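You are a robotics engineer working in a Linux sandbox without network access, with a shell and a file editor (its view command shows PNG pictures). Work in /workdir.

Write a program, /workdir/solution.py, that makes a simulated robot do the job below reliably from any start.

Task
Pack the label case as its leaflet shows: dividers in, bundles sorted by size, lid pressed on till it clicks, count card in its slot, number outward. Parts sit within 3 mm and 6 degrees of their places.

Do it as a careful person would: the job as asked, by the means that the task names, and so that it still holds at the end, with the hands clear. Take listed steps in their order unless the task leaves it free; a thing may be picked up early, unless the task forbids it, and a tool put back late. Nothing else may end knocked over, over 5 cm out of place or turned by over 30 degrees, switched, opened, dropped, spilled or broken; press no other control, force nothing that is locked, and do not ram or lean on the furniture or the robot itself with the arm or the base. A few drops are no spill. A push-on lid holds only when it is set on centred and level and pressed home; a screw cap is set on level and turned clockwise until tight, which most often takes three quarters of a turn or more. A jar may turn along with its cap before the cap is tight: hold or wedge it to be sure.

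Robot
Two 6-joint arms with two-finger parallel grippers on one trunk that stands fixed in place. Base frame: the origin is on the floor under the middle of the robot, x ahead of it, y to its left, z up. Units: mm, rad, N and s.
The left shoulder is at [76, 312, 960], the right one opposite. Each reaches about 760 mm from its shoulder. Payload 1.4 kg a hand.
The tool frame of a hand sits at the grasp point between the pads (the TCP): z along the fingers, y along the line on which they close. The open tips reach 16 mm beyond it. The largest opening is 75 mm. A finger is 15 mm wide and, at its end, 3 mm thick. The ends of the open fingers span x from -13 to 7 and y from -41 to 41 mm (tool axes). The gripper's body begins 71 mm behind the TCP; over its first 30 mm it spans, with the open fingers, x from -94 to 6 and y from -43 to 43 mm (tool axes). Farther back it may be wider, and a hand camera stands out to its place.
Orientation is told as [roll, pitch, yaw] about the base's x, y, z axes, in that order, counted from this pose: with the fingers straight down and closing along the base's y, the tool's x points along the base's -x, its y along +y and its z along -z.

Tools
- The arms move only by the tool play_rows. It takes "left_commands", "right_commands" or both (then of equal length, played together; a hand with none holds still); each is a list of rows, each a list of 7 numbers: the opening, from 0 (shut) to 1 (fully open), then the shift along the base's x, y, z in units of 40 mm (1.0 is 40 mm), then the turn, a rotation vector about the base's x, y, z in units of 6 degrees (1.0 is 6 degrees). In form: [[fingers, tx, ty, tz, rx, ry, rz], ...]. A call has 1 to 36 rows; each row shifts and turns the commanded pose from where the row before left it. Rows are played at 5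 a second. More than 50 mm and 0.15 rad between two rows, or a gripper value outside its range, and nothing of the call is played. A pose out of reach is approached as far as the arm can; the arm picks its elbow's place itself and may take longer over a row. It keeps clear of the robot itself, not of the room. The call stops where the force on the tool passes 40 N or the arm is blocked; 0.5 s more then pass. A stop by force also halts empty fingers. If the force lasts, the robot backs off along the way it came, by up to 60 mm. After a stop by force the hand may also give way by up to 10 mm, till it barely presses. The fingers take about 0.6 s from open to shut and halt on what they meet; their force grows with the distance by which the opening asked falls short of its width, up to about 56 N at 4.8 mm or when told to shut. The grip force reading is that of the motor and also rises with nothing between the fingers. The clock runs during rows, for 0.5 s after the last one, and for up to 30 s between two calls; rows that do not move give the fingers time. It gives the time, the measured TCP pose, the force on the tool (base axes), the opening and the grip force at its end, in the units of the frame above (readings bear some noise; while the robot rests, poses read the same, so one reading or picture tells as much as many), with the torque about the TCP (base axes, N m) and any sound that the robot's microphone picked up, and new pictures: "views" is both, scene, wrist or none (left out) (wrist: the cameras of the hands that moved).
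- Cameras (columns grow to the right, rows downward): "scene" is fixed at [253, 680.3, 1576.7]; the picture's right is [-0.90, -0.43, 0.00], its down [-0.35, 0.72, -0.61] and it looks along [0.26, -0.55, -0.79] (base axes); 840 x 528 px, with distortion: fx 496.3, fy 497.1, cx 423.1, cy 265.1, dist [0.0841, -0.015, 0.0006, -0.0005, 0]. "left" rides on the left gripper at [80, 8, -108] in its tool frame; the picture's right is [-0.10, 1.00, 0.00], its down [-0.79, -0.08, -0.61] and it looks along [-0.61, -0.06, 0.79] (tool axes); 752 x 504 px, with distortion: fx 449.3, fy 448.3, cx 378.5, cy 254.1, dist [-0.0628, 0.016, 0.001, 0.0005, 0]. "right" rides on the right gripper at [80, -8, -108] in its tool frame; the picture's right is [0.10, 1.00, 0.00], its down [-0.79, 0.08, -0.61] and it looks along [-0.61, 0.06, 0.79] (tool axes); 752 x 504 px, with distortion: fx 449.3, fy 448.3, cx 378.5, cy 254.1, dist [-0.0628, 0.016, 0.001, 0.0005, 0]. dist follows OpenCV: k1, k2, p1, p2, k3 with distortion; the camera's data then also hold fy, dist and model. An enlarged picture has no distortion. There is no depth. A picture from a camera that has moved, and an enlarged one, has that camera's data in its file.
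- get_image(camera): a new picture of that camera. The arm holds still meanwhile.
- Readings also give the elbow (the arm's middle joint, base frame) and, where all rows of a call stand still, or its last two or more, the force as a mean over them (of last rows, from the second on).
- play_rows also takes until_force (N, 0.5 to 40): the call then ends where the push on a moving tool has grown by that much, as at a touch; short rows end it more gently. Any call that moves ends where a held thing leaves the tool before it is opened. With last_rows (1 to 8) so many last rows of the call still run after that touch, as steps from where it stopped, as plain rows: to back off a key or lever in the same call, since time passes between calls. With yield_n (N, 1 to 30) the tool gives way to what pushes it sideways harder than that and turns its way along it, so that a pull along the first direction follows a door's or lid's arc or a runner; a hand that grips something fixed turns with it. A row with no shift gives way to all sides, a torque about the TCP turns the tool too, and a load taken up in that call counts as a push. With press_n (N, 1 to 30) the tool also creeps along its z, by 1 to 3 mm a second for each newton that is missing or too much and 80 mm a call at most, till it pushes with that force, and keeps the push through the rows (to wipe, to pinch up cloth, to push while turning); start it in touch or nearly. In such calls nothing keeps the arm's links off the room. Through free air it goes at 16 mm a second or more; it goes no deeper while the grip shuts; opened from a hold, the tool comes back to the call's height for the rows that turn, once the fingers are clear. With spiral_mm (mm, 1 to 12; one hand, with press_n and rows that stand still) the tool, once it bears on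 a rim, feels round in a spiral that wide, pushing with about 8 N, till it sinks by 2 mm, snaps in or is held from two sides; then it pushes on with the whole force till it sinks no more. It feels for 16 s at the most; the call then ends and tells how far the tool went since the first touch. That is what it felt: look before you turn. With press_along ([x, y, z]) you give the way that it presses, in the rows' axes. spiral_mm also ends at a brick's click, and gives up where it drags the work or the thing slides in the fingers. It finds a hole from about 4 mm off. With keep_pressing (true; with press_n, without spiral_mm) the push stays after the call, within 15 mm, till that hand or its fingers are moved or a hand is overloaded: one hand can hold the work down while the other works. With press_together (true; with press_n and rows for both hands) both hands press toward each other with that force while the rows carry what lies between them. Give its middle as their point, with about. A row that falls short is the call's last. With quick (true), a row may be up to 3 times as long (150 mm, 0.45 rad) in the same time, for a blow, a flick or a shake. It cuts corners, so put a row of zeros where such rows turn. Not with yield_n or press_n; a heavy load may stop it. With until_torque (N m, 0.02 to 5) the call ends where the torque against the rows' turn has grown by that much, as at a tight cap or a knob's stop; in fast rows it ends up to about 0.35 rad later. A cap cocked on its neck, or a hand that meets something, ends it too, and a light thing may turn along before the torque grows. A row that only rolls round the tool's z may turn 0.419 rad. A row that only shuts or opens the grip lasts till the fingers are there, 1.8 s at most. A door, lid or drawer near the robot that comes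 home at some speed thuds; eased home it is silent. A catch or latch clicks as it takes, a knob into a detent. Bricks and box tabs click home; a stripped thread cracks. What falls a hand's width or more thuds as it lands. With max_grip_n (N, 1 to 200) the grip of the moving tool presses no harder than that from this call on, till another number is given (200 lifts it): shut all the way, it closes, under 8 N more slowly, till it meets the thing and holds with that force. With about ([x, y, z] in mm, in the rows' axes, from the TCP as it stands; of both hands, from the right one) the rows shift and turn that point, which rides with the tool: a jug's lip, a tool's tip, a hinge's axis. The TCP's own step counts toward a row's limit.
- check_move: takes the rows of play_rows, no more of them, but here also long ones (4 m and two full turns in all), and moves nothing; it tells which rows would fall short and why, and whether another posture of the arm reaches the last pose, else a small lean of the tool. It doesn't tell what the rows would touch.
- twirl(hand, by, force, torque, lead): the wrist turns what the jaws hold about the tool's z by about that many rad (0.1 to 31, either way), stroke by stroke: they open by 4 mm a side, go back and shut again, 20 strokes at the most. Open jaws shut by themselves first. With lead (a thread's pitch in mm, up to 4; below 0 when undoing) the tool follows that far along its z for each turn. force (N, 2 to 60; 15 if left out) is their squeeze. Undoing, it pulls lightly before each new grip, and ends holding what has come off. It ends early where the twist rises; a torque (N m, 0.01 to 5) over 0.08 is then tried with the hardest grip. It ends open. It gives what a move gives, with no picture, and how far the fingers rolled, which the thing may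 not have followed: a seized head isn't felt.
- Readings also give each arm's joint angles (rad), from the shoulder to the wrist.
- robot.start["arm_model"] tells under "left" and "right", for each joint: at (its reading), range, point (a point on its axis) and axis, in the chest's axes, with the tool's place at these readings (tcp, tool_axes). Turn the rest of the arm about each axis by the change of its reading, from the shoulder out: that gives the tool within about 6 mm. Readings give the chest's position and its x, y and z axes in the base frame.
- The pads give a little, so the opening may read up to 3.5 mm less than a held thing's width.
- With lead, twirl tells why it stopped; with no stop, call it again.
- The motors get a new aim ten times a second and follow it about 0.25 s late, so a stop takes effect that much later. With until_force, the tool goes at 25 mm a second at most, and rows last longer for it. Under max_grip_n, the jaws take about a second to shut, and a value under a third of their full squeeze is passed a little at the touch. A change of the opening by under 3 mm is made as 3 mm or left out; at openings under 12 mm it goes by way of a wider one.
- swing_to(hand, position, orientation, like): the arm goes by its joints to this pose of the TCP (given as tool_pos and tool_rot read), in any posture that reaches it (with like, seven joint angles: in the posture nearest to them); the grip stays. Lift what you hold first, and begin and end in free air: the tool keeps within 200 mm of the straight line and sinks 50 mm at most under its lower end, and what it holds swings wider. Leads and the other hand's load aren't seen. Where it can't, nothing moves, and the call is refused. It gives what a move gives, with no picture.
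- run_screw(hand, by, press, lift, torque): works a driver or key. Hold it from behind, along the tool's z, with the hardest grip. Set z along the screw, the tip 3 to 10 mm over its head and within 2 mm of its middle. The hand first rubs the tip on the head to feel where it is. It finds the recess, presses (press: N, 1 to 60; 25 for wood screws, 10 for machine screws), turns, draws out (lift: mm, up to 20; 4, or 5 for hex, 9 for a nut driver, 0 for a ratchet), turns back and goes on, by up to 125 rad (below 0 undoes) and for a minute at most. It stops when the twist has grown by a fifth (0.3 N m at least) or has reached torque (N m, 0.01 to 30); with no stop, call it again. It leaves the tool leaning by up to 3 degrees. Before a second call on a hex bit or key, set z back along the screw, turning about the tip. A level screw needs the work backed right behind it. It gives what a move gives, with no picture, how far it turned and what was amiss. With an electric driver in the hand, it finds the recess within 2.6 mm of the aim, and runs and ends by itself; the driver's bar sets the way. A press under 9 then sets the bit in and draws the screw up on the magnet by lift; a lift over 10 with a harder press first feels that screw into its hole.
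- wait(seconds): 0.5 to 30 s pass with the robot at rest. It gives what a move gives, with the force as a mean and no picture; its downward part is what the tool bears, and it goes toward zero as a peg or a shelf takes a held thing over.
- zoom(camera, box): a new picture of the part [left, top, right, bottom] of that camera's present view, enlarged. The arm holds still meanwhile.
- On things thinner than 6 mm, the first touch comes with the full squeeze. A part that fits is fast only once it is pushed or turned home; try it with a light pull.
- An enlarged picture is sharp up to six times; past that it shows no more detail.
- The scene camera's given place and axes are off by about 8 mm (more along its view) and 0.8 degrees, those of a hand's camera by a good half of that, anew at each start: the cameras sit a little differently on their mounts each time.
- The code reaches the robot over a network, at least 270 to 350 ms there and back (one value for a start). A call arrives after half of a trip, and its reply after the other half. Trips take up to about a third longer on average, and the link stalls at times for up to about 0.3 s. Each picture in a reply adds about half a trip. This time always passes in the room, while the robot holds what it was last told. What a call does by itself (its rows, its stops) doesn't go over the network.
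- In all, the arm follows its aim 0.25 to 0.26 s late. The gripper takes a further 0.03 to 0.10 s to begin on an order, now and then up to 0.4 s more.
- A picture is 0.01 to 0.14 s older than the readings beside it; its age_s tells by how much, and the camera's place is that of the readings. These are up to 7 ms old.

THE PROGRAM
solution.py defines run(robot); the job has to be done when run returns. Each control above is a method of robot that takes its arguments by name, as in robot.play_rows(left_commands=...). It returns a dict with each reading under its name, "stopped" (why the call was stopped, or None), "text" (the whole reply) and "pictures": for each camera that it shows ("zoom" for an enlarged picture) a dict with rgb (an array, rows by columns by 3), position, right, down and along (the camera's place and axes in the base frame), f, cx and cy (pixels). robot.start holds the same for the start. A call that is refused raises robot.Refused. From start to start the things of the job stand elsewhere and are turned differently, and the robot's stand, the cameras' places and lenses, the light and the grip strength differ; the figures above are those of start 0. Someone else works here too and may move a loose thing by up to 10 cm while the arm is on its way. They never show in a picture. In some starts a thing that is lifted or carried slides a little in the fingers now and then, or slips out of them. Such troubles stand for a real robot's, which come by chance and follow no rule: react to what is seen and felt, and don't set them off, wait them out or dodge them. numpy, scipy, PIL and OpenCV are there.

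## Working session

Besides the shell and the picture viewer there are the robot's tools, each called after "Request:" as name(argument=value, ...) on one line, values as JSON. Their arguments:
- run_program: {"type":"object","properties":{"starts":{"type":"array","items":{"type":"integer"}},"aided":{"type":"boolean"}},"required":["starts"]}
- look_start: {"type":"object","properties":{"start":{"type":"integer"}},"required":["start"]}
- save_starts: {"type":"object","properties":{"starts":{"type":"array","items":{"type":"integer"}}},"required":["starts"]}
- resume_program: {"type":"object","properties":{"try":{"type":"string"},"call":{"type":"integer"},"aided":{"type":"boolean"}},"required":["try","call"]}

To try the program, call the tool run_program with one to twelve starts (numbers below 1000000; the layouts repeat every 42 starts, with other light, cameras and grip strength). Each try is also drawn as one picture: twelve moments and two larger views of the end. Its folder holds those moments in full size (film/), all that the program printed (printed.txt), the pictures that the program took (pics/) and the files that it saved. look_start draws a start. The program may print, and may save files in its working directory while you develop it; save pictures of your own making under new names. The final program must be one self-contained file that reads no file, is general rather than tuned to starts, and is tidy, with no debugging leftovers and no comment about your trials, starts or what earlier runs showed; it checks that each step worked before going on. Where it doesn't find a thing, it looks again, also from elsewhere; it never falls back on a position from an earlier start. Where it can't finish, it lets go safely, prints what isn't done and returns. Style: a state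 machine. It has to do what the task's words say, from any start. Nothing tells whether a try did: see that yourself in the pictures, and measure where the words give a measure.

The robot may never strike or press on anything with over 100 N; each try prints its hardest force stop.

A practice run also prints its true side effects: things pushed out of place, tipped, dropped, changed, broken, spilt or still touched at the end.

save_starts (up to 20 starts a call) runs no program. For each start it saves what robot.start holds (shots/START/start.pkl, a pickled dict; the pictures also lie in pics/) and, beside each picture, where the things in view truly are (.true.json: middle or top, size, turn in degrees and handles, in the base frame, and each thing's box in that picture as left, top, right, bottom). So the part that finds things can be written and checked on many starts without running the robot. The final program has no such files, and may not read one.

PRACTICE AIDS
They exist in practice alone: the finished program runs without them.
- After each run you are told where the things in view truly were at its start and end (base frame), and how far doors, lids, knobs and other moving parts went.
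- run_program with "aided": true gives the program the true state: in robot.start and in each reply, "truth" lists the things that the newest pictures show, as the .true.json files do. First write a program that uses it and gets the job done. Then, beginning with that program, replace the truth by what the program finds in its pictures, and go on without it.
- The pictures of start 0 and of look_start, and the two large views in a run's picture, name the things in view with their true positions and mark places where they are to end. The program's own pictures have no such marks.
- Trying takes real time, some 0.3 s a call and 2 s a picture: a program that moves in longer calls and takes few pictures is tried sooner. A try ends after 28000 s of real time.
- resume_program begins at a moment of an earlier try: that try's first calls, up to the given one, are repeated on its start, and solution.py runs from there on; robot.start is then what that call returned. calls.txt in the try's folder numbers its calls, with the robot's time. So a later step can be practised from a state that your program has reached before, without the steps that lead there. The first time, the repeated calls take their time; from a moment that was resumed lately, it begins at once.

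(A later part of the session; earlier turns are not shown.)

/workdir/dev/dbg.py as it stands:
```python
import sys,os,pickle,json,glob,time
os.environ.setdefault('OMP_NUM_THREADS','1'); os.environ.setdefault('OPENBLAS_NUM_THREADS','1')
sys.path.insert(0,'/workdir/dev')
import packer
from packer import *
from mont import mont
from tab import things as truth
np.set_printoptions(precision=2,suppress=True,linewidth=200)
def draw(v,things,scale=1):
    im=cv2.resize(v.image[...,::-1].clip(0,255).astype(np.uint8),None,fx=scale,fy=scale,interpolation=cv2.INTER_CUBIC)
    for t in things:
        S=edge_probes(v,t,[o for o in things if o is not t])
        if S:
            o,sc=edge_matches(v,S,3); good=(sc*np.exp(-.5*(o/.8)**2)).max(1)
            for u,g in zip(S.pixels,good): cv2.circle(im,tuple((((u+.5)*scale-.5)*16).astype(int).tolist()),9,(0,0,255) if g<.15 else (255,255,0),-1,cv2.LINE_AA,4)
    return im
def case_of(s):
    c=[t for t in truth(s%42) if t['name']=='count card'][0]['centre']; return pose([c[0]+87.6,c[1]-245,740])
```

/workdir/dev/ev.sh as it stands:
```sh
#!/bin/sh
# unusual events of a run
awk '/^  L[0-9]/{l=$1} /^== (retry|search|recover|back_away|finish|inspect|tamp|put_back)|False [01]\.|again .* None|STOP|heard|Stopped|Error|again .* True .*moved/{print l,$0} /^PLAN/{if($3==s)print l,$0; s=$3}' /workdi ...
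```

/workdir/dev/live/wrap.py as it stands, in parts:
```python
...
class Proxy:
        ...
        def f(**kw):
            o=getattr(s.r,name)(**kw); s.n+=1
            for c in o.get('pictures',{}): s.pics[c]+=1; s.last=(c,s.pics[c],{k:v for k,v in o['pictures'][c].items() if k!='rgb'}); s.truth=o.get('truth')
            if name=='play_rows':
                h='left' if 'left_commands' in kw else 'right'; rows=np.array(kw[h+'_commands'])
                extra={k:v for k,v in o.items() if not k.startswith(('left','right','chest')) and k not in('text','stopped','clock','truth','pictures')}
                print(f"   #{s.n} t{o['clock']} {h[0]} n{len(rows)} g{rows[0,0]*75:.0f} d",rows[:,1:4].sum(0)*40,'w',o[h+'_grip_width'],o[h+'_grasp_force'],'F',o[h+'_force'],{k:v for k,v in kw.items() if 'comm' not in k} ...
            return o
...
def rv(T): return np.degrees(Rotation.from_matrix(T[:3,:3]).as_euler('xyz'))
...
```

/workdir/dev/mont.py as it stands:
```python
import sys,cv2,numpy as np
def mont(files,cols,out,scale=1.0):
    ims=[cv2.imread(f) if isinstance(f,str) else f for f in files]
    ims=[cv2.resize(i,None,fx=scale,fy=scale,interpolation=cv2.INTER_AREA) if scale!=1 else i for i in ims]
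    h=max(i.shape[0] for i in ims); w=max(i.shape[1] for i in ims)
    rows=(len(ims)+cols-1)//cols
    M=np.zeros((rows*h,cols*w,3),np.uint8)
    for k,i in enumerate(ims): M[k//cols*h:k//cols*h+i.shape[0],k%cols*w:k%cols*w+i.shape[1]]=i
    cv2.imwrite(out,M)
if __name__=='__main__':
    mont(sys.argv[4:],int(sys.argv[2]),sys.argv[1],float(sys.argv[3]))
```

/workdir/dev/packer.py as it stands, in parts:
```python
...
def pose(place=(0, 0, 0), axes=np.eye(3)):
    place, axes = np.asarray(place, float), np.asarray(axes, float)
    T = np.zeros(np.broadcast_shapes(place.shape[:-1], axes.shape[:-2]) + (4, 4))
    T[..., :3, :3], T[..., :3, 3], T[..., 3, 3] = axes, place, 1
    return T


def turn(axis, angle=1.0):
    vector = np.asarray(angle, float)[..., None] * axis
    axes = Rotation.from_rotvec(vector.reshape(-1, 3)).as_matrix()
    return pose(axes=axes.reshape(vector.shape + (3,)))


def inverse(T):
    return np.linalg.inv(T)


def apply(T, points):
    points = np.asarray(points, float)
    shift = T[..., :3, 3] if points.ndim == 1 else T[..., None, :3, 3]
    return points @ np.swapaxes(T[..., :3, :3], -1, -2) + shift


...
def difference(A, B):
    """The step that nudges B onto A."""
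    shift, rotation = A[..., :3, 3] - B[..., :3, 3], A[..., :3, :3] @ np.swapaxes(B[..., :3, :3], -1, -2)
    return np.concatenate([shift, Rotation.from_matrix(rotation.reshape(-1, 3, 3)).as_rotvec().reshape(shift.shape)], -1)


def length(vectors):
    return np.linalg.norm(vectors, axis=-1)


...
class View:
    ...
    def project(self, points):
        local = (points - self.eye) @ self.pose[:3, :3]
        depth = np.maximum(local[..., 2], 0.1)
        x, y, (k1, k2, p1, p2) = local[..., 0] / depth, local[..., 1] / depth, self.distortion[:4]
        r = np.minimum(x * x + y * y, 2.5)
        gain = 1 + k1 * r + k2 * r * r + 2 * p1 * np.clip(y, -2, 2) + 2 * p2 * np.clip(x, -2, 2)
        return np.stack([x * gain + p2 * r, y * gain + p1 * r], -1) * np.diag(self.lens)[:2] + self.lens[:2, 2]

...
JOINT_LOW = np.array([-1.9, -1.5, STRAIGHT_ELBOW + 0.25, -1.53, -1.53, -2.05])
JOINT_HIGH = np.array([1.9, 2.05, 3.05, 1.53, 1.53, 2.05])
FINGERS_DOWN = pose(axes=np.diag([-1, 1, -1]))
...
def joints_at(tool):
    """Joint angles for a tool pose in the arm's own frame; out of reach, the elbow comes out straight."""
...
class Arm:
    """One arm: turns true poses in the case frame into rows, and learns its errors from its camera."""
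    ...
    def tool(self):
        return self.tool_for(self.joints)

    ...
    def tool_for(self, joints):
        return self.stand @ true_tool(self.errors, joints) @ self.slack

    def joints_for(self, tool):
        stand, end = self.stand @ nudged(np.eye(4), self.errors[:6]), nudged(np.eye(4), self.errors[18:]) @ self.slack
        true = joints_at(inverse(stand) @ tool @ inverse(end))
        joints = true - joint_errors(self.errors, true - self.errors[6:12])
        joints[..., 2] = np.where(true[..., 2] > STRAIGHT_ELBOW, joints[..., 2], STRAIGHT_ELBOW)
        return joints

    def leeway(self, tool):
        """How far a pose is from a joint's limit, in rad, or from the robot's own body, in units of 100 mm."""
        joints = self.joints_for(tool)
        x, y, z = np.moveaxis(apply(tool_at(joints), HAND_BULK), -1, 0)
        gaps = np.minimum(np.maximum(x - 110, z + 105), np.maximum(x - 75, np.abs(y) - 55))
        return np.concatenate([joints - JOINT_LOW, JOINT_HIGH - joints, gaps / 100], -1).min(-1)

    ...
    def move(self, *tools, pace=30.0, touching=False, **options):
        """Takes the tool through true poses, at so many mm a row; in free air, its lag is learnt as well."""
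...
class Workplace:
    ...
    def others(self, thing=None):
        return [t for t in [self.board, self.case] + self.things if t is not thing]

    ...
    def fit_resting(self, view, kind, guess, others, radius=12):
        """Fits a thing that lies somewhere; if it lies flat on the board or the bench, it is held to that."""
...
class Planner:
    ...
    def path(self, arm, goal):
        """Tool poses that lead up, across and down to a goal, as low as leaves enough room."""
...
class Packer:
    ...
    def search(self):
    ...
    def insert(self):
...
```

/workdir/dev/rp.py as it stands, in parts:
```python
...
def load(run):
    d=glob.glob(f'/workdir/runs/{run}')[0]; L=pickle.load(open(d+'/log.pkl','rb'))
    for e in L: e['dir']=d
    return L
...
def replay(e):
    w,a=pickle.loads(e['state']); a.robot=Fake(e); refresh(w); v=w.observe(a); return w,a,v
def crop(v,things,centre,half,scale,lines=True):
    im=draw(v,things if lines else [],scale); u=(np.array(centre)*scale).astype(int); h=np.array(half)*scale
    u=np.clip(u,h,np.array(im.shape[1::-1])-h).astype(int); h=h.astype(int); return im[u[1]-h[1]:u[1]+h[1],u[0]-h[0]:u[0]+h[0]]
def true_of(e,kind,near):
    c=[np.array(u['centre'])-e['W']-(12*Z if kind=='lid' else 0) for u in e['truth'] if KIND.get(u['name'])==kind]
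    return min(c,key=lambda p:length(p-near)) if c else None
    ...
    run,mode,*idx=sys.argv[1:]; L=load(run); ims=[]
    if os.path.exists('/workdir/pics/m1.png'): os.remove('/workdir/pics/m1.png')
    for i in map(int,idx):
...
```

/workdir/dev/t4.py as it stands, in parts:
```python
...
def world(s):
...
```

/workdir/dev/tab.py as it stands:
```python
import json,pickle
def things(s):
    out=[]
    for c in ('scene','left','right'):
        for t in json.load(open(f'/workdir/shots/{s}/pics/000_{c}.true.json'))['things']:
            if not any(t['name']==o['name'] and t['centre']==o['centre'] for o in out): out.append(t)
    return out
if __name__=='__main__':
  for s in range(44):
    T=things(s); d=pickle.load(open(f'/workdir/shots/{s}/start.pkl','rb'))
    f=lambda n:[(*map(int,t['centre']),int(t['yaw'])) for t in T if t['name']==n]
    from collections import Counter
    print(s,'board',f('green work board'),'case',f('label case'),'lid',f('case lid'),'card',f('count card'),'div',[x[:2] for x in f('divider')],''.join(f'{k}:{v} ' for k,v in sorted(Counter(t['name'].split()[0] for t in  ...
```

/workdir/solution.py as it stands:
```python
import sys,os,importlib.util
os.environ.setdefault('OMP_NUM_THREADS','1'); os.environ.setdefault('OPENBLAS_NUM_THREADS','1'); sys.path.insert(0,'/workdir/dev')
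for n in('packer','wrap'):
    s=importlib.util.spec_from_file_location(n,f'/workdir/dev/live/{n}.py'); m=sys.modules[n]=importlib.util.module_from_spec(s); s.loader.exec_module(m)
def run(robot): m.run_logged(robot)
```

View /workdir/runs/017_start68/film/09_587s.png

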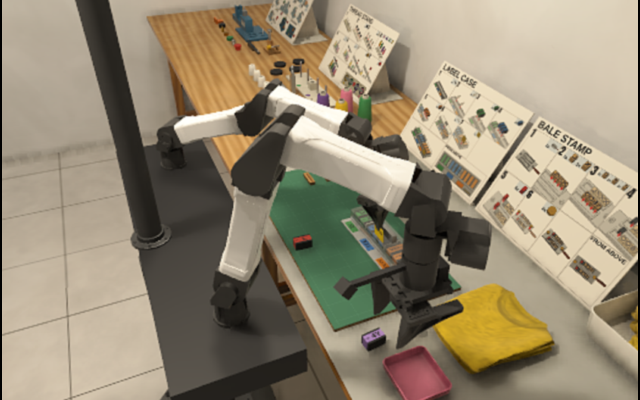

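```bash
cd /workdir && for r in 60 64 66 69 65 53; do grep -A4 '^== verify' runs/017_start$r/out.txt | grep 'again divider' | sed -E 's/ +/ /g; s/moved.*ERR/ERR/; s/again divider//; s/([0-9]\.[0-9])[0-9]/\1/g' | head -5| sed "s/^/$r/"; done; for r in 60 69 71 83 53 57; do echo "-- $r"; sh dev/ev.sh 017_start$r 110 | tail -11 | head -6; done
```

```text
60  True 0.6/52 at [-0.6 77.7 17.2] [ 4. -2. 2.] ERR [-1.1 0.8 0.3]
60  True 0.6/50 at [ 0.5 78.4 17.3] [ 4. -3. 1.] ERR [-0.9 1.4 0.4]
60  True 0.7/51 at [ 1.6 79.0 17.2] [ 5. -3. 1.] ERR [-0.8 2.1 0.3]
60  True 0.7/52 at [ 2.5 78.7 16.6] [ 5. -0. -1.] ERR [-0.9 0.7 -0.3]
60  True 0.6/40 at [ 0.4 -19.0 16.6] [-1. -1. -0.] ERR [ 0.1 -0. -0.4]
64  True 0.6/45 at [-1.4 77.6 16.5] [ 7. -2. 1.] ERR [ 0.2 0.7 -0.5]
64  True 0.6/52 at [-0.2 78.1 17.2] [ 4. -1. 0.] ERR [-0.7 0.2 0.2]
64  True 0.6/51 at [ -0.8 -18.9 16.9] [ 4. -1. 1.] ERR [-0.3 0. -0.1]
66  True 0.6/51 at [-0.3 77.4 16.9] [ 5. -2. 2.] ERR [ 0.2 0.4 -0. ]
66  True 0.6/52 at [ 0.0 78.7 17.2] [ 5. -2. 2.] ERR [-0.4 1.7 0.3]
66  True 0.7/52 at [ 0.1 78.8 17.1] [ 5. -1. 1.] ERR [-0.2 1.8 0.2]
66  True 0.6/51 at [ 0.1 79.4 17.2] [ 5. -1. 2.] ERR [-0.2 1.4 0.3]
66  True 0.6/52 at [-11.2 76.3 17.6] [ 4. -3. 28.] ERR [-1.6 0.4 0.6]
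69  True 0.7/43 at [-1.2 77.5 16.1] [ 7. 2. -1.] ERR [ 0.4 1.6 -0.8]
69  True 0.7/51 at [-0.1 78.6 17.5] [ 4. -3. 2.] ERR [-0.5 1.7 0.6]
69  True 0.6/52 at [ 0.7 78.9 17.4] [ 4. -2. 2.] ERR [-0.7 1.9 0.5]
69  True 0.6/48 at [ 1.6 78.0 17.6] [-1. -0. 0.] ERR [0.2 0. 0.6]
69  True 0.6/50 at [ -0.3 -18.3 16.8 ] [ 4. -2. 2.] ERR [ 0.2 0.7 -0.2]
65  True 0.8/44 at [-0.1 78.1 17.3] [ 4. 3. -2.] ERR [0.4 2.2 0.3]
65  True 0.8/44 at [-0.2 77.1 16.6] [-1. 3. -2.] ERR [ 0.3 0.2 -0.3]
65  True 0.8/42 at [ -1.1 -19.2 16.9] [ 0. -0. 0.] ERR [-0.5 0.8 -0. ]
53  True 0.8/42 at [-0.3 77.1 16.7 ] [ 1. 2. -3.] ERR [ 1.2 0.1 -0.3]
53  True 0.9/48 at [ -0.4 -20.4 16.8] [ 4. -0. 0.] ERR [-0.9 0.6 -0.1]
-- 60
L121 == back_away #418 
L121 PLAN step 9 xxxl at [-264 -95 11] left w 27 gap 7 final True cost 2 grip [0 -45 0] skew 0
L122 == back_away #425 
L122 PLAN step 9 xxxl at [-263 -94 11] left w 27 gap 7 final True cost 2 grip [0 -45 0] skew 0
L123 == back_away #432 
L123 PLAN step 9 xxxl at [-263 -94 11] left w 27 gap 7 final True cost 3 grip [0 -48 0] skew 0
-- 69
L86 == search #292 
L87 PLAN step 6 xxl at [-255 294 10] left w 27 gap 7 final True cost inf grip [0 -54 0] skew 0
L87 == search #294 
L88 PLAN step 6 xxl at [-255 294 10] left w 27 gap 7 final True cost inf grip [0 -54 0] skew 0
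L88 == search #296 
L89 PLAN step 6 xxl at [-255 294 10] left w 27 gap 7 final True cost inf grip [0 -54 0] skew 0
-- 71
L72 PLAN step 6 xxl at [-252 -156 12] right w 27 gap 7 final True cost 2 grip [0 -9 180] skew 0
L73 again xxl False 0.00/145 at [-252 -155 12 ] [-0 0 172] ERR [0 0 0 ]
L73 == search #223 
L74 PLAN step 6 xxl at [-252 -156 12] right w 27 gap 7 final True cost 2 grip [0 -9 180] skew 0
L75 again xxl False 0.00/145 at [-252 -155 12 ] [0 -0 171] ERR [0 0 0 ]
L75 == search #227 
-- 83
L116 == search #352 
L117 PLAN step 10 xxxl at [-1 -125 16] left w 27 gap 7 final True cost inf grip [0 -54 0] skew 0
L117 == search #354 
L118 PLAN step 10 xxxl at [-1 -125 16] left w 27 gap 7 final True cost inf grip [0 -54 0] skew 0
L118 == search #356 
L119 PLAN step 10 xxxl at [-1 -125 16] left w 27 gap 7 final True cost inf grip [0 -54 0] skew 0
-- 53
L40 PLAN step 3 xl at [-168 211 12] left w 27 gap 7 final True cost 0 grip [0 -18 180] skew 0
L48 PLAN step 3 xl at [-0 124 16] left w 44 gap 7 final False cost 11 grip [180 50 90] skew 0
L49 == back_away #171 
L49 PLAN step 3 xl at [-0 124 16] left w 44 gap 7 final False cost 11 grip [180 50 90] skew 0
L50 == back_away #178 
L50 PLAN step 3 xl at [-0 124 16] left w 44 gap 7 final False cost 11 grip [180 50 90] skew 0
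-- 57
L109 PLAN step 10 xxxl at [-1 -125 16] right w 44 gap 7 final False cost 6 grip [0 20 -90] skew 0
L110 == back_away #343 
L110 PLAN step 10 xxxl at [-0 -124 16] right w 44 gap 7 final False cost 6 grip [0 20 -90] skew 0
L111 == back_away #351 
L111 PLAN step 10 xxxl at [0 -124 17] right w 44 gap 7 final False cost 7 grip [0 40 -90] skew 0
L112 == back_away #359 
```

```bash
cd /workdir && f(){ sed -E 's/ +/ /g; s/\[ /[/g; s/([0-9]\.[0-9])[0-9]/\1/g' | cut -c1-165; }; for r in 83 57 62; do grep -A60 -m1 'PLAN step 10' runs/017_start$r/out.txt | grep again | head -2 | f; done;  grep -A60 'L40 ' runs/017_start53/out.txt | grep again | head -2 | f; grep -A9 'L121 ' runs/017_start60/out.txt | f; grep -B1 'L73 ' runs/017_start71/out.txt | f; cat > dev/m2.py <<'E'
# montage of looks from several runs: mode run:idx ...
from rp import *
mode=sys.argv[1]; ims=[]
if os.path.exists('/workdir/pics/m1.png'): os.remove('/workdir/pics/m1.png')
for s in sys.argv[2:]:
    r,i=s.split(':'); w,a,v=replay(load(r.replace('_','_start'))[int(i)])
    if mode=='c': u=v.project(apply(a.tool,[0,0,22])); ims+=[crop(v,w.others(),u,(80,105),2,l) for l in(False,True)]
    else: ims.append(draw(v,w.others() if mode=='f' else [],.8))
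mont(ims,4 if mode=='c' else 2,'/workdir/pics/m1.png')
E
python dev/m2.py f 017_53:48 017_57:109 017_60:121 017_71:73
```

```text
 again xxxl True 0.9/146 at [-143.1 -233.7 11.9] [0. 0. -144.] moved [0.0 0.1 -0.0] [0. -0. -0.7] ERR [0.4 0.3 -0. ]
 again xxxl True 0.8/81 at [-0.8 -124.8 16.2] [-1. -12. -1.] moved [-0.1 0.2 0.2] [-1.1 -12. -0.8] ERR [-1.3 0.2 0.3]
 again xxxl True 0.9/150 at [-214.1 -78.3 11.9] [0. -0. 0.] moved [0.2 0.3 -0.0] [0.1 -0.1 0.1] ERR [0.4 0.6 -0. ]
 again xxxl True 0.8/87 at [-0.8 -122.6 15.1] [0. -0. -0.] moved [0. 2.5 -0.8] [0. -0.5 -0.1] ERR [0.7 1.4 -0.9]
 again xxxl True 0.9/140 at [-253.3 44.6 12. ] [-0. -0. 19.] moved [0.1 0.4 0. ] [0. -0.1 -0. ] ERR [0.3 0.7 0. ]
 again xxxl True 0.9/136 at [-199.7 -187.5 12.0] [-0. 0. 41.] moved [0.6 0.2 0.0] [-0.1 -0. 0.2] ERR [0.8 0.5 0. ]
 again xl True 0.9/127 at [-167.5 211.1 11.9] [0. -0. 120.] moved [-0.1 -0.3 0.0] [89.5 -156. -0.1] ERR [-1.9 0.2 -0.1]
 again xl True 0.9/136 at [-167.4 211.4 11.9] [-0. 0. 120.] moved [0.0 0.2 0.0] [-0.2 -0.2 0. ] ERR [-1.9 0.4 -0. ]
 L121 #414 tool [-265.0 -92.9 65.7] lag 2.2 case [1.2 2.5] -0.9 b0.4/56 c0.0/0
 again xxxl True 0.6/148 at [-264.2 -95.4 10.8 ] [3. 23. -172.] moved [-1.7 -0.9 -0.5] [-0.1 1.3 -0.2] ERR [-0.7 -1.4 0.8]
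== grasp #414 real 1101 cpu 53
 #415 t657.2 l n2 g42 d [-1.1 -1.1 -9.3] w 41.7 0.2 F [1.3, -0.5, 0.7] 
 #416 t658.5 l n2 g42 d [-0.5 -0.3 -11.6 ] w 41.7 0.1 F [-0.1, 0.3, 0.6] 
 #417 t659.5 l n2 g42 d [-0.5 -0.4 -11.6 ] w 41.7 0.0 F [0.6, -0.8, 0.5] 
 #418 t660.6 l n2 g42 d [-0.5 -0.4 -11.6 ] w 41.7 0.0 F [0.5, -0.4, -0.1] 
== back_away #418 real 1104 cpu 53
 #419 t662.3 l n4 g42 d [0.1 2.4 30.0] w 41.7 0.0 F [0.5, 0.5, -0.4] 
== choose #419 real 1106 cpu 53
 #222 t372.6 r n9 g42 d [25.9 -14.8 -109.6] w 42.2 0.0 F [-0.5, -0.9, 1.2] 
 L73 #223 tool [-254.3 -155.0 64.1] lag 0.4 case [-0.4 0.9] -0.0 b0.1/155 c0.8/140
```

View /workdir/pics/m1.png

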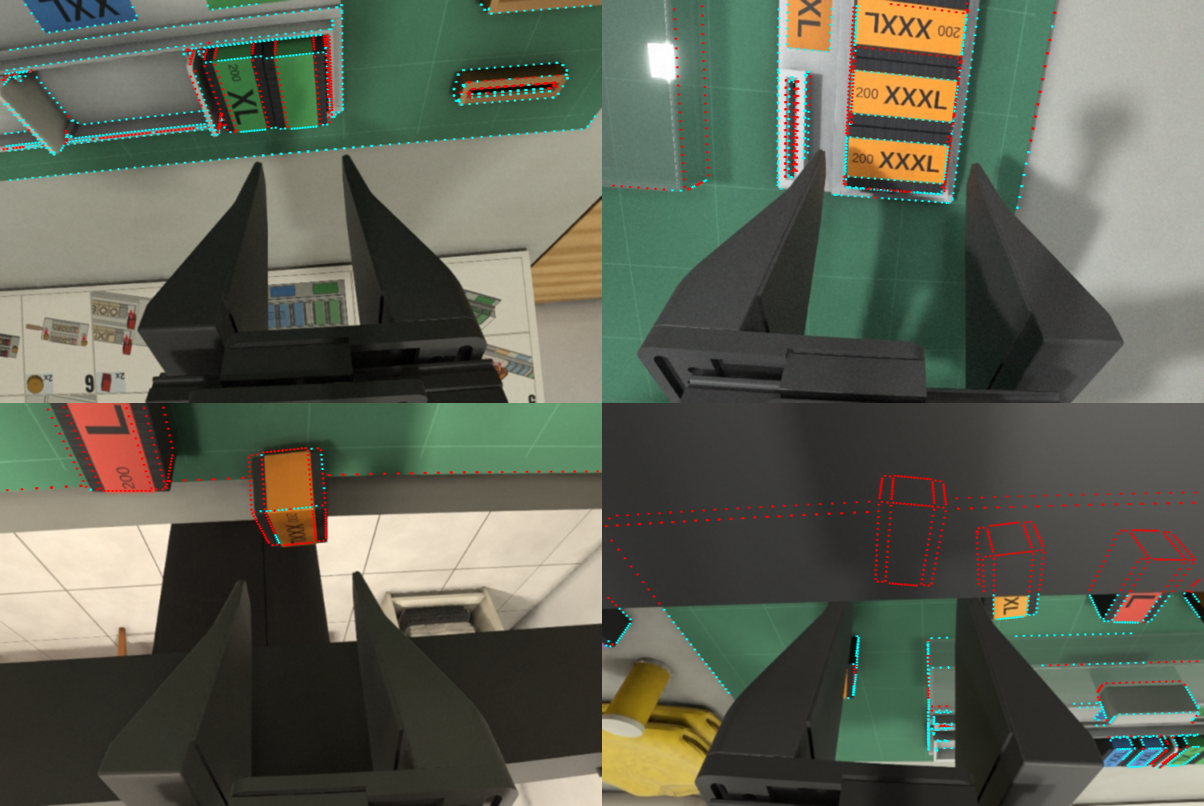

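```bash
cd /workdir && cat > dev/sl.py <<'E'
# real slides: true place of the held thing in the tool's axes against the grip
from rp import *
import re
for run in sys.argv[1:]:
    L=load(run); lines={int(m[1]):m[0] for m in re.finditer(r'  L(\d+) .*',open(L[0]['dir']+'/out.txt').read())}; out=[]; g=None; n=0
    for i,e in enumerate(L):
        w,a=pickle.loads(e['state'])
        if not w.held: g=None; continue
        if g is not None: continue
        g=w.as_gripped; n+=1; T=a.tool.copy(); T[:3,3]=np.array(re.search(r'tool \[([^]]*)\]',lines[i])[1].split(),float)
        tr=true_of(e,w.held.kind,apply(T,g[:3,3]))
        if tr is None: continue
        d=apply(inverse(T),tr)-g[:3,3]; t=[u.get('tilt',0) for u in e['truth'] if length(np.array(u['centre'])[:2]-e['W'][:2]-tr[:2])<1][0]
        if length(d)>3 or t>4: out.append(f'L{i} {w.held.kind} {d.round(1)} t{t}')
    print(run,n,'; '.join(out))
E
python dev/sl.py $(cd runs; ls -d 017_* 016_* 015_*)
```

```text
015_start1 15 L51 xl [ 1.2 -0.2 -2.9] t1; L74 xxl [ 0.3  0.7 -3.7] t0; L99 xxxl [ 2.3  0.5 -2.3] t0; L129 xxxl [ 2.5 -0.4 -2.4] t1
015_start14 1 
015_start4 0 
015_start6 1 L8 divider [ 2.   0.2 -3.5] t1
016_start46 5 
016_start48 8 
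016_start51 1 
016_start52 1 
016_start55 14 
016_start56 1 L16 divider [ 2.5  0.5 -1.6] t0
016_start58 2 L17 divider [ 3.1 -0.  -2.6] t0
016_start61 1 
017_start49 18 L40 xl [-0.8  0.7 -1.3] t165; L46 xl [-0.5  0.  -0.4] t105; L56 xl [ 1.1  0.6 -0.2] t14
017_start53 5 L36 xl [-0.1 -1.5 -0.7] t165; L42 xl [-2.  -0.8  0.9] t179
017_start57 11 
017_start60 15 L48 xl [-0.7 -0.1  1.5] t163; L53 xl [-0.8 -0.3 -0.6] t105; L58 xl [ 0.7  0.  -0.1] t15
017_start62 15 
017_start64 15 
017_start65 15 
017_start66 6 
017_start68 14 
017_start69 11 L71 xxl [ 0.1 -0.6  0.7] t15
017_start71 7 
017_start83 12 
```

```bash
cd /workdir && cat > dev/z6.py <<'E'
from t4 import *
seen={}
for s in range(42): seen.setdefault(tuple((case_of(s)[:2,3]-[92.6,0]).round()),[]).append(s)
leans=np.arange(-60,61,3)
for k in sorted(seen):
    if k[0]<430: continue
    w,arms=world(seen[k][0]); line=f'{k[0]:.0f},{k[1]:.0f} x{len(seen[k])}: '
    for name,p in(('card',(-87.6,245,32)),('d1',(-32.6,245,20)),('d2',(22.4,245,20)),('slot',(-50.6,-116,40))):
        line+=f' | {name}'
        for a in arms:
            for sk in range(0,60):
                T=pose(p)@turn(Y,-np.radians(sk))@turn(Z,[np.pi/2,-np.pi/2])[:,None]@turn(Y,np.radians(leans))@FINGERS_DOWN@pose(-PAD)
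                lw=np.minimum(a.leeway(T),a.leeway(pose(15*Z)@T)); lw[apply(T,HAND_BULK)[...,2].min(-1)<25]=-1
                if lw.max()>0: f,l=np.unravel_index(lw.argmax(),lw.shape); line+=f' {a.side[0]} s{sk:2d} l{leans[l]:3d}f{f}'; break
            else: line+=f' {a.side[0]} ---       '
    print(line)
E
python dev/z6.py
```

```text
435,-100 x1:  | card l s 0 l-18f1 r s 0 l-54f0 | d1 l s 0 l-24f1 r s 0 l-48f0 | d2 l s 0 l-48f1 r s10 l-48f0 | slot l s 0 l-57f1 r s 0 l 42f1
435,-50 x3:  | card l s 0 l -9f1 r s 0 l-54f0 | d1 l s 0 l-15f1 r s 5 l-48f0 | d2 l s 0 l-36f1 r s24 l-45f0 | slot l s 0 l-57f1 r s 0 l-24f0
435,0 x2:  | card l s 0 l 36f0 r s 0 l-54f0 | d1 l s 0 l 30f0 r s23 l-45f0 | d2 l s 0 l-24f1 r ---        | slot l s 0 l-54f1 r s 0 l-30f0
435,50 x5:  | card l s 0 l 15f1 r s18 l-51f0 | d1 l s 0 l 12f0 r ---        | d2 l s 0 l -3f0 r ---        | slot l s 0 l-48f1 r s 0 l-36f0
485,-100 x2:  | card l s 0 l-27f1 r s 0 l-54f0 | d1 l s 0 l-42f1 r s 8 l-48f0 | d2 l s 1 l-48f1 r s27 l-45f0 | slot l s15 l-54f1 r s 0 l 27f1
485,0 x1:  | card l s 0 l 30f0 r s15 l-51f0 | d1 l s 0 l-24f1 r s44 l-42f0 | d2 l s 3 l-27f1 r ---        | slot l s 0 l-57f1 r s 0 l-42f0
485,50 x4:  | card l s 0 l  6f1 r s40 l-48f0 | d1 l s 0 l -3f0 r ---        | d2 l s 3 l-12f1 r ---        | slot l s 0 l-57f1 r s 0 l-45f0
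485,100 x3:  | card l s 0 l 24f1 r ---        | d1 l s 0 l  9f1 r ---        | d2 l s 3 l-24f0 r ---        | slot l s 0 l-51f1 r s 0 l-48f0
535,-100 x4:  | card l s 0 l-42f1 r s 2 l-54f0 | d1 l s 0 l-48f1 r s26 l-45f0 | d2 l s14 l-45f1 r s49 l-39f0 | slot l s33 l-54f1 r s 0 l-36f0
535,-50 x1:  | card l s 0 l-36f1 r s16 l-51f0 | d1 l s 1 l-42f1 r s42 l-42f0 | d2 l s14 l-33f1 r ---        | slot l s19 l-54f1 r s 0 l-51f0
535,0 x3:  | card l s 0 l 12f0 r s35 l-48f0 | d1 l s 2 l-27f1 r ---        | d2 l s14 l-24f1 r ---        | slot l s 9 l-54f1 r s 0 l-57f0
535,50 x4:  | card l s 0 l -3f0 r ---        | d1 l s 2 l-12f1 r ---        | d2 l s14 l-12f1 r ---        | slot l s 0 l-57f1 r s 0 l-57f0
535,100 x1:  | card l s 0 l  9f1 r ---        | d1 l s 2 l-24f0 r ---        | d2 l s14 l-21f0 r ---        | slot l s 0 l-57f1 r s 0 l-57f0
585,50 x1:  | card l s 2 l-12f1 r ---        | d1 l s13 l-12f1 r ---        | d2 l s26 l-12f1 r ---        | slot l s18 l-54f1 r s 9 l-54f0
585,100 x1:  | card l s 1 l-24f0 r ---        | d1 l s13 l-21f0 r ---        | d2 l s26 l-18f0 r ---        | slot l s13 l-54f1 r s10 l-54f0
```

```bash
cd /workdir && grep -l check_move dev/*.py runs/*/solution.py; grep -n -B8 -A8 check_move dev/ex*.py | cut -c1-220 | head -50; python - <<'E'
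import pickle
d=pickle.load(open('/workdir/dev/self.pkl','rb')); print(type(d),len(d)); 
x=d[0] if isinstance(d,(list,tuple)) else list(d.items())[0]; print(str(x)[:900])
E
grep -h -i 'short' runs/00[2-9]*/printed.txt runs/01[0-2]*/*.txt | cut -c1-420 | sort | uniq | head -5
```

```text
runs/010_start0/solution.py
runs/011_start0/solution.py
runs/011_start1/solution.py
<class 'list'> 242
(array([[-7.02358273e-01,  5.65745351e-01,  4.32001220e-01,
         2.34000000e+02],
       [ 4.81888866e-01,  8.24580013e-01, -2.96396563e-01,
         2.36566263e+02],
       [-5.23904550e-01,  0.00000000e+00, -8.51776980e-01,
         8.62511469e+02],
       [ 0.00000000e+00,  0.00000000e+00,  0.00000000e+00,
         1.00000000e+00]]), True)
140 150 755 0.37 left hand would fall short: row 1 (row 1: the arm would meet the robot's body; short by 216.0 mm and 0.0 rad; 
140 150 800 0.43 left hand would fall short: row 1 (row 1: the arm would meet the robot's body; short by 204.0 mm and 0.0 rad; 
140 150 850 0.54 left hand would fall short: row 1 (row 1: the arm would meet the robot's body; short by 186.0 mm and 0.0 rad; 
140 300 755 0.10 left hand would fall short: row 1 (row 1: the arm would meet the robot's body; short by 75.0 mm and 0.0 rad; n
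140 300 800 0.18 left hand would fall short: row 1 (row 1: the arm would meet the robot's body; short by 83.0 mm and 0.0 rad; n
```

```bash
cd /workdir && grep -n check_move runs/010_start0/solution.py runs/011_start0/solution.py | cut -c1-400; head -c 900 runs/010_start0/printed.txt; echo; head -c 600 runs/011_start0/printed.txt; cat > dev/z7.py <<'E'
from rp import *
d=pickle.load(open('dev/self.pkl','rb')); T=np.array([x[0] for x in d]); ok=np.array([x[1] for x in d]); print(ok.mean())
w,a=pickle.loads(load('017_start60')[121]['state']); R=pose([-1,-1,-1])@a.reading
body=np.array([(x,y,z) for x in np.linspace(-95,7,12) for y in(-45,0,45) for z in(-71,-86,-101)],float); cam=HAND_BULK[18:]
def dist(T,p): q=apply(T,p); return np.hypot(np.maximum(q[...,0]-150,0),np.maximum(q[...,2]-850,0)).min(-1)
print('60:',R[:3,3],dist(R,body),dist(R,cam),apply(R,body)[[0,3,6]],a.joints)
for t,o in sorted(zip(T,ok),key=lambda x:min(dist(x[0],body),dist(x[0],cam))):
    if abs(t[1,3]-312)>200 and 0<min(dist(t,body),dist(t,cam))<70: print(int(o),'%.0f/%.0f'%(dist(t,body),dist(t,cam)),end='; ')
E
python dev/z7.py
```

```text
runs/010_start0/solution.py:10:            d=difference(T(x,y,z),a.reading); o=robot.check_move(left_commands=[[1,*(d[:3]/40).tolist(),*(d[3:]/np.radians(6)).tolist()]])
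runs/011_start0/solution.py:11:        o=robot.check_move(left_commands=[row(difference(P,a.reading)),row(difference(Q,P))]); out.append((y,z,lean,yaw,o['text']))

0.8842975206611571
60: [205.1 -48.2 809.2] 47.097828420771265 170.0085608027235 [[134.46  -7.59 906.42]
 [141.57 -51.93 909.28]
 [148.68 -96.28 912.14]] [-1.12  0.55  1.8   0.84  0.37  1.89]
1 45/5; 1 88/6; 1 18/7; 1 93/9; 1 25/11; 1 86/11; 1 35/12; 1 22/14; 1 26/15; 1 19/49; 1 20/36; 1 22/35; 1 27/24; 1 24/58; 1 37/25; 1 26/29; 1 27/32; 1 28/34; 1 28/35; 1 29/32; 1 30/88; 1 31/103; 1 31/96; 1 61/34; 1 34/73; 1 36/71; 1 38/67; 1 41/77; 1 50/83; 1 51/97; 1 53/81; 1 54/63; 1 54/90; 1 59/128; 1 59/90; 1 60/80; 1 62/78; 0 63/180; 
```

```bash
cd /workdir && cat > solution.py <<'E'
import sys; sys.path.insert(0,'/workdir/dev')
from dbg import *
def run(robot):
    a=Arm(robot,'left'); b=Arm(robot,'right'); rng=np.random.default_rng(1); out=[]
    row=lambda d:[.55,*(d[:3]/40).tolist(),*(d[3:]/np.radians(6)).tolist()]
    b.move(*[pose((330,y,960))@FINGERS_DOWN for y in(-300,-520)],pose((290,-520,960))@FINGERS_DOWN,pace=45); a.opening=42; a.move(pose((330,200,920))@FINGERS_DOWN,pace=45)
    while len(out)<700:
        Q=pose((rng.uniform(190,270),rng.uniform(-130,400),760))@turn(Z,rng.uniform(-3.14,3.14))@turn(X,rng.uniform(-.2,.2))@turn(Y,rng.uniform(-.7,.7))@FINGERS_DOWN; P=pose((60,0,110))@Q
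        j=a.joints_for(np.array([P,Q]))
        if min((j-JOINT_LOW).min(),(JOINT_HIGH-j).min())<.05 or not -.15<a.leeway(Q)<.45: continue
        T=np.r_[a.tool_for(np.linspace(a.joints,j[0],6)),[Q]]
        o=robot.check_move(left_commands=[row(d) for d in difference(T[1:],T[:-1])]); out.append((P,Q,{k:v for k,v in o.items() if k!='pictures'}))
    pickle.dump(out,open('o.pkl','wb'))
E
```

```text
(no output)
```

Request:
run_program(starts=[14], aided=true)

```text
start 14: the program ran to its end; ended at 231 s after 702 calls; force stops 0; side effects: none; picture: runs/018_start14/film.png
truly, at the start (base frame, mm): divider middle [500.0, 295.0, 753.0], turned 0.0 degrees; divider middle [445.0, 295.0, 753.0], turned 0.0 degrees; xxl label bundle middle [327.0, 353.0, 752.0], turned 122.0 degrees; xxxl label bundle middle [312.0, 237.0, 752.0], turned -169.0 degrees; xl label bundle middle [258.0, 155.0, 752.0], turned -85.0 degrees; xxxl label bundle middle [252.0, 85.0, 752.0], turned -95.0 degrees; xxxl label bundle middle [252.0, -55.0, 752.0], turned -83.0 degrees; xxl label bundle middle [307.0, -134.0, 752.0], turned -59.0 degrees; xl label bundle middle [329.0, -256.0, 752.0], turned -6.0 degrees; xxxl label bundle middle [384.0, -159.0, 752.0], turned -166.0 degrees; xxl label bundle middle [417.0, -228.0, 752.0], turned 126.0 degrees; count card middle [390.0, 295.0, 760.0], turned -90.0 degrees; case lid middle [350.0, 50.0, 764.0], turned -90.0 degrees; l label bundle middle [258.0, 15.0, 752.0], turned -94.0 degrees; green work board middle [385.0, 50.0, 740.0], turned -90.0 degrees; label case middle [463.0, 50.0, 748.0], turned -90.0 degrees
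truly, at the end (base frame, mm): divider middle [500.0, 295.0, 753.0], turned 0.0 degrees; divider middle [445.0, 295.0, 753.0], turned 0.0 degrees; xxl label bundle middle [327.0, 353.0, 752.0], turned 122.0 degrees; xxxl label bundle middle [312.0, 237.0, 752.0], turned -169.0 degrees; xl label bundle middle [258.0, 155.0, 752.0], turned -85.0 degrees; xxxl label bundle middle [252.0, 85.0, 752.0], turned -95.0 degrees; xxxl label bundle middle [252.0, -55.0, 752.0], turned -83.0 degrees; xxl label bundle middle [307.0, -134.0, 752.0], turned -59.0 degrees; xl label bundle middle [329.0, -256.0, 752.0], turned -6.0 degrees; xxxl label bundle middle [384.0, -159.0, 752.0], turned -166.0 degrees; xxl label bundle middle [417.0, -228.0, 752.0], turned 126.0 degrees; count card middle [390.0, 295.0, 760.0], turned -90.0 degrees; case lid middle [350.0, 50.0, 764.0], turned -90.0 degrees; small square tray middle [320.0, -440.0, 741.0], turned -90.0 degrees; green work board middle [385.0, 50.0, 740.0], turned -90.0 degrees; l label bundle middle [258.0, 15.0, 752.0], turned -94.0 degrees
```

```bash
cd /workdir && cat > dev/z7.py <<'E'
from rp import *
import re,collections
O=pickle.load(open('runs/018_start14/o.pkl','rb')); print({k:str(v)[:60] for k,v in O[0][2].items()})
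for k,n in collections.Counter(re.sub(r'-?[\d.]+\d','N',o['text']) for _,_,o in O).most_common(4): print(n,k[:330])
class R: pass
r=R(); r.start=pickle.load(open('shots/14/start.pkl','rb')); a=Arm(r,'left'); S=[];F=[]
for P,Q,o in O:
    m=re.search(r'short: row 7 \(row 7: ([^;]*); short by ([\d.]+)',o['text'])
    if m: S.append(pose(float(m[2])*np.array([60,0,110])/125.3)@Q)
    elif 'short' not in o['text']: F.append(Q)
S,F=np.array(S),np.array(F); print(len(S),len(F)); pickle.dump((S,F),open('dev/self2.pkl','wb'))
print('stop',np.percentile(a.leeway(S),[0,10,25,50,75,90,97,100]),'free',np.percentile(a.leeway(F),[0,1,5,10,25,50]))
for T in S[np.argsort(-a.leeway(S))[:40:4]]: print(T[:3,3].round(),T[:3,0].round(1),T[:3,2].round(1),a.leeway(T).round(2))
E
python dev/z7.py
```

```text
{'stopped': 'None', 'text': 'every row is in reach', 'every row is in reach': '', 'truth': "[{'name': 'divider', 'centre': [500.0, 295.0, 753.0], 'size'"}
576 every row is in reach
119 left hand would fall short: row 6 (row 6: the arm would meet the robot's body; short by N mm and N rad; no clear posture reaches the last pose from here; it does with the tool turned by [N, N, N] rad about the base axes)
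5 left hand would fall short: row 6 (row 6: the arm would meet the robot's body; short by N mm and N rad; no clear posture reaches the last pose from here)
0 576Traceback (most recent call last):
  File "/workdir/dev/z7.py", line 12, in <module>
    print('stop',np.percentile(a.leeway(S),[0,10,25,50,75,90,97,100]),'free',np.percentile(a.leeway(F),[0,1,5,10,25,50]))
                               ~~~~~~~~^^^
  File "/workdir/dev/packer.py", line 643, in leeway
    joints = self.joints_for(tool)
  File "/workdir/dev/packer.py", line 636, in joints_for
    true = joints_at(inverse(stand) @ tool @ inverse(end))
                     ~~~~~~~~~~~~~~~^~~~~~
ValueError: matmul: Input operand 1 has a mismatch in its core dimension 0, with gufunc signature (n?,k),(k,m?)->(n?,m?) (size 0 is different from 4)
```

```bash
cd /workdir && sed -i 's/row 7/row 6/g' dev/z7.py && python dev/z7.py | tail -12 && cat > dev/z8.py <<'E'
from rp import *
from scipy.optimize import least_squares
S,F=pickle.load(open('dev/self2.pkl','rb'))
def gap(T,p):
    c=p[:12].reshape(3,4); q=apply(T,c[:,:3]); x,y,z=np.moveaxis(q,-1,0)
    slab=np.hypot(np.maximum(x-p[12],0),np.maximum(np.maximum(z-p[13],p[14]-z),0)); foot=np.hypot(np.hypot(x-76,y-312),np.maximum(z-p[16],0))-p[15]
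    return (np.minimum(slab,foot)-c[:,3]).min(-1)
best=None; rng=np.random.default_rng(0); p0=np.array([80,8,-108,30,-44,0,-100,60,-44,0,-150,50,150,850,800,50,1000.])
for k in range(60):
    r=least_squares(lambda p:np.r_[gap(S,p),np.minimum(gap(F,p),0),(p-p0)/30],p0+rng.normal(size=17)*12,loss='soft_l1',f_scale=2)
    if best is None or r.cost<best.cost: best=r
p=best.x; print(p.round()); print(np.percentile(gap(S,p),[0,5,25,50,75,95,100]),np.percentile(gap(F,p),[0,1,5,10]))
w,a=pickle.loads(load('017_start60')[121]['state']); print(gap(a.reading,p))
E
python dev/z8.py
```

```text
124 576
stop [-0.12 -0.06 -0.04 -0.    0.15  0.22  0.27  0.36] free [-0.14 -0.09 -0.04 -0.02  0.06  0.17]
[217.  98. 808.] [ 0.7  0.7 -0.3] [-0.2 -0.1 -1. ] 0.36
[214. 127. 794.] [ 0.4  0.8 -0.3] [-0.3 -0.2 -0.9] 0.27
[224. 109. 767.] [ 0.6  0.7 -0.5] [-0.4 -0.2 -0.9] 0.24
[215.  -8. 785.] [ 0.8  0.5 -0.4] [-0.4 -0.1 -0.9] 0.22
[223.  -4. 804.] [ 0.9  0.3 -0.4] [-0.3 -0.3 -0.9] 0.21
[236. -40. 770.] [ 0.9  0.3 -0.4] [-0.4 -0.1 -0.9] 0.2
[234.  24. 779.] [ 0.5  0.8 -0.4] [-0.2 -0.3 -0.9] 0.18
[215. 147. 789.] [ 0.4  0.7 -0.6] [-0.3 -0.5 -0.8] 0.17
[230.  -8. 764.] [ 0.4  0.7 -0.6] [-0.2 -0.6 -0.8] 0.14
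[230.  -9. 786.] [ 0.3  0.9 -0.2] [-0.1 -0.2 -1. ] 0.11
[  74.    7. -100.    0.  -63.   -1.  -70.    0.  -44.    0. -150.    0.  219.  892.  800.   50. 1000.]
[-0.   -0.   -0.   -0.   -0.   -0.    0.03] [-0. -0. -0. -0.]
5.505541316879379
```

```bash
cd /workdir && cat > dev/z8.py <<'E'
from rp import *
from scipy.optimize import least_squares
S,F=pickle.load(open('dev/self2.pkl','rb'))
def sd(a,b): return np.hypot(np.maximum(a,0),np.maximum(b,0))+np.minimum(np.maximum(a,b),0)
def gap(T,p,full=False):
    c=p[:16].reshape(4,4); q=apply(T,c[:,:3]); x,y,z=np.moveaxis(q,-1,0)
    g=np.concatenate([sd(x-150,z-p[16])-c[:,3],sd(np.hypot(x-76,y-312)-p[17],z-p[18])-c[:,3]],-1)
    return g if full else g.min(-1)
best=None; rng=np.random.default_rng(0); p0=np.array([80,8,-108,30,-74,40,-100,30,-74,-40,-100,30,-44,0,-150,50,850,50,1000.])
for k in range(80):
    r=least_squares(lambda p:np.r_[gap(S,p),np.minimum(gap(F,p),0),(p-p0)/30],p0+rng.normal(size=19)*20,loss='soft_l1',f_scale=2,max_nfev=60)
    if best is None or r.cost<best.cost: best=r
p=best.x; print(p.round()); print(np.percentile(gap(S,p),[0,5,25,50,75,95,100]),np.percentile(gap(F,p),[0,1,5,10]),np.bincount(gap(S,p,1).argmin(1)))
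w,a=pickle.loads(load('017_start60')[121]['state']); print(gap(a.reading,p))
J=joints_at(inverse(a.foot)@S)
for T,j in zip(S[gap(S,p)>8][:8],J[gap(S,p)>8]): print(T[:3,3].round(),j,gap(T,p).round())
E
python dev/z8.py
```

```text
[  89.    8. -128.   29.  -86.   34.  -57.   28.  -83.  -33.  -61.   30.  -22.    1.  -50.   65.  853.   45. 1010.]
[-4.67 -2.45 -0.46  0.2   0.86  3.11  5.8 ] [-3.17 -1.8   0.79  2.34] [37  2 54 31]
-10.014421845242161
```

```bash
cd /workdir && cat > dev/z1.py <<'E'
# enlarged crops round a thing: kind run:idx...
from rp import *
kind,*idx=sys.argv[1:]; ims=[]
if os.path.exists('/workdir/pics/m1.png'): os.remove('/workdir/pics/m1.png')
for s in idx:
    r,i=s.split(':'); e=load(r.replace('_','_start'))[int(i)]
    w,a,v=replay(e); t=min([t for t in w.things if t.kind==kind],key=lambda t:length(v.project(t.middle)-(376,150)))
    if t is not w.held: f=w.fit_resting(v,t.kind,t.pose,w.others(t)); t.pose=f.pose; print(i,round(f.share,2),f.count,t.middle,rv(t.pose),true_of(e,kind,t.middle))
    u=v.project(t.middle); ims+=[crop(v,w.others(),u,(70,48),4,l) for l in(False,True)]
mont(ims,2,'/workdir/pics/m1.png')
E
python dev/z1.py divider 017_66:21 017_65:11
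```

```text
21 0.67 52 [ 0.02 78.71 17.26] [ 4.91 -2.03  1.81] [ 0.4 77.  17. ]
11 0.8 44 [-0.18 78.18 17.33] [ 4.09  2.83 -1.97] [-0.6 76.  17. ]
```

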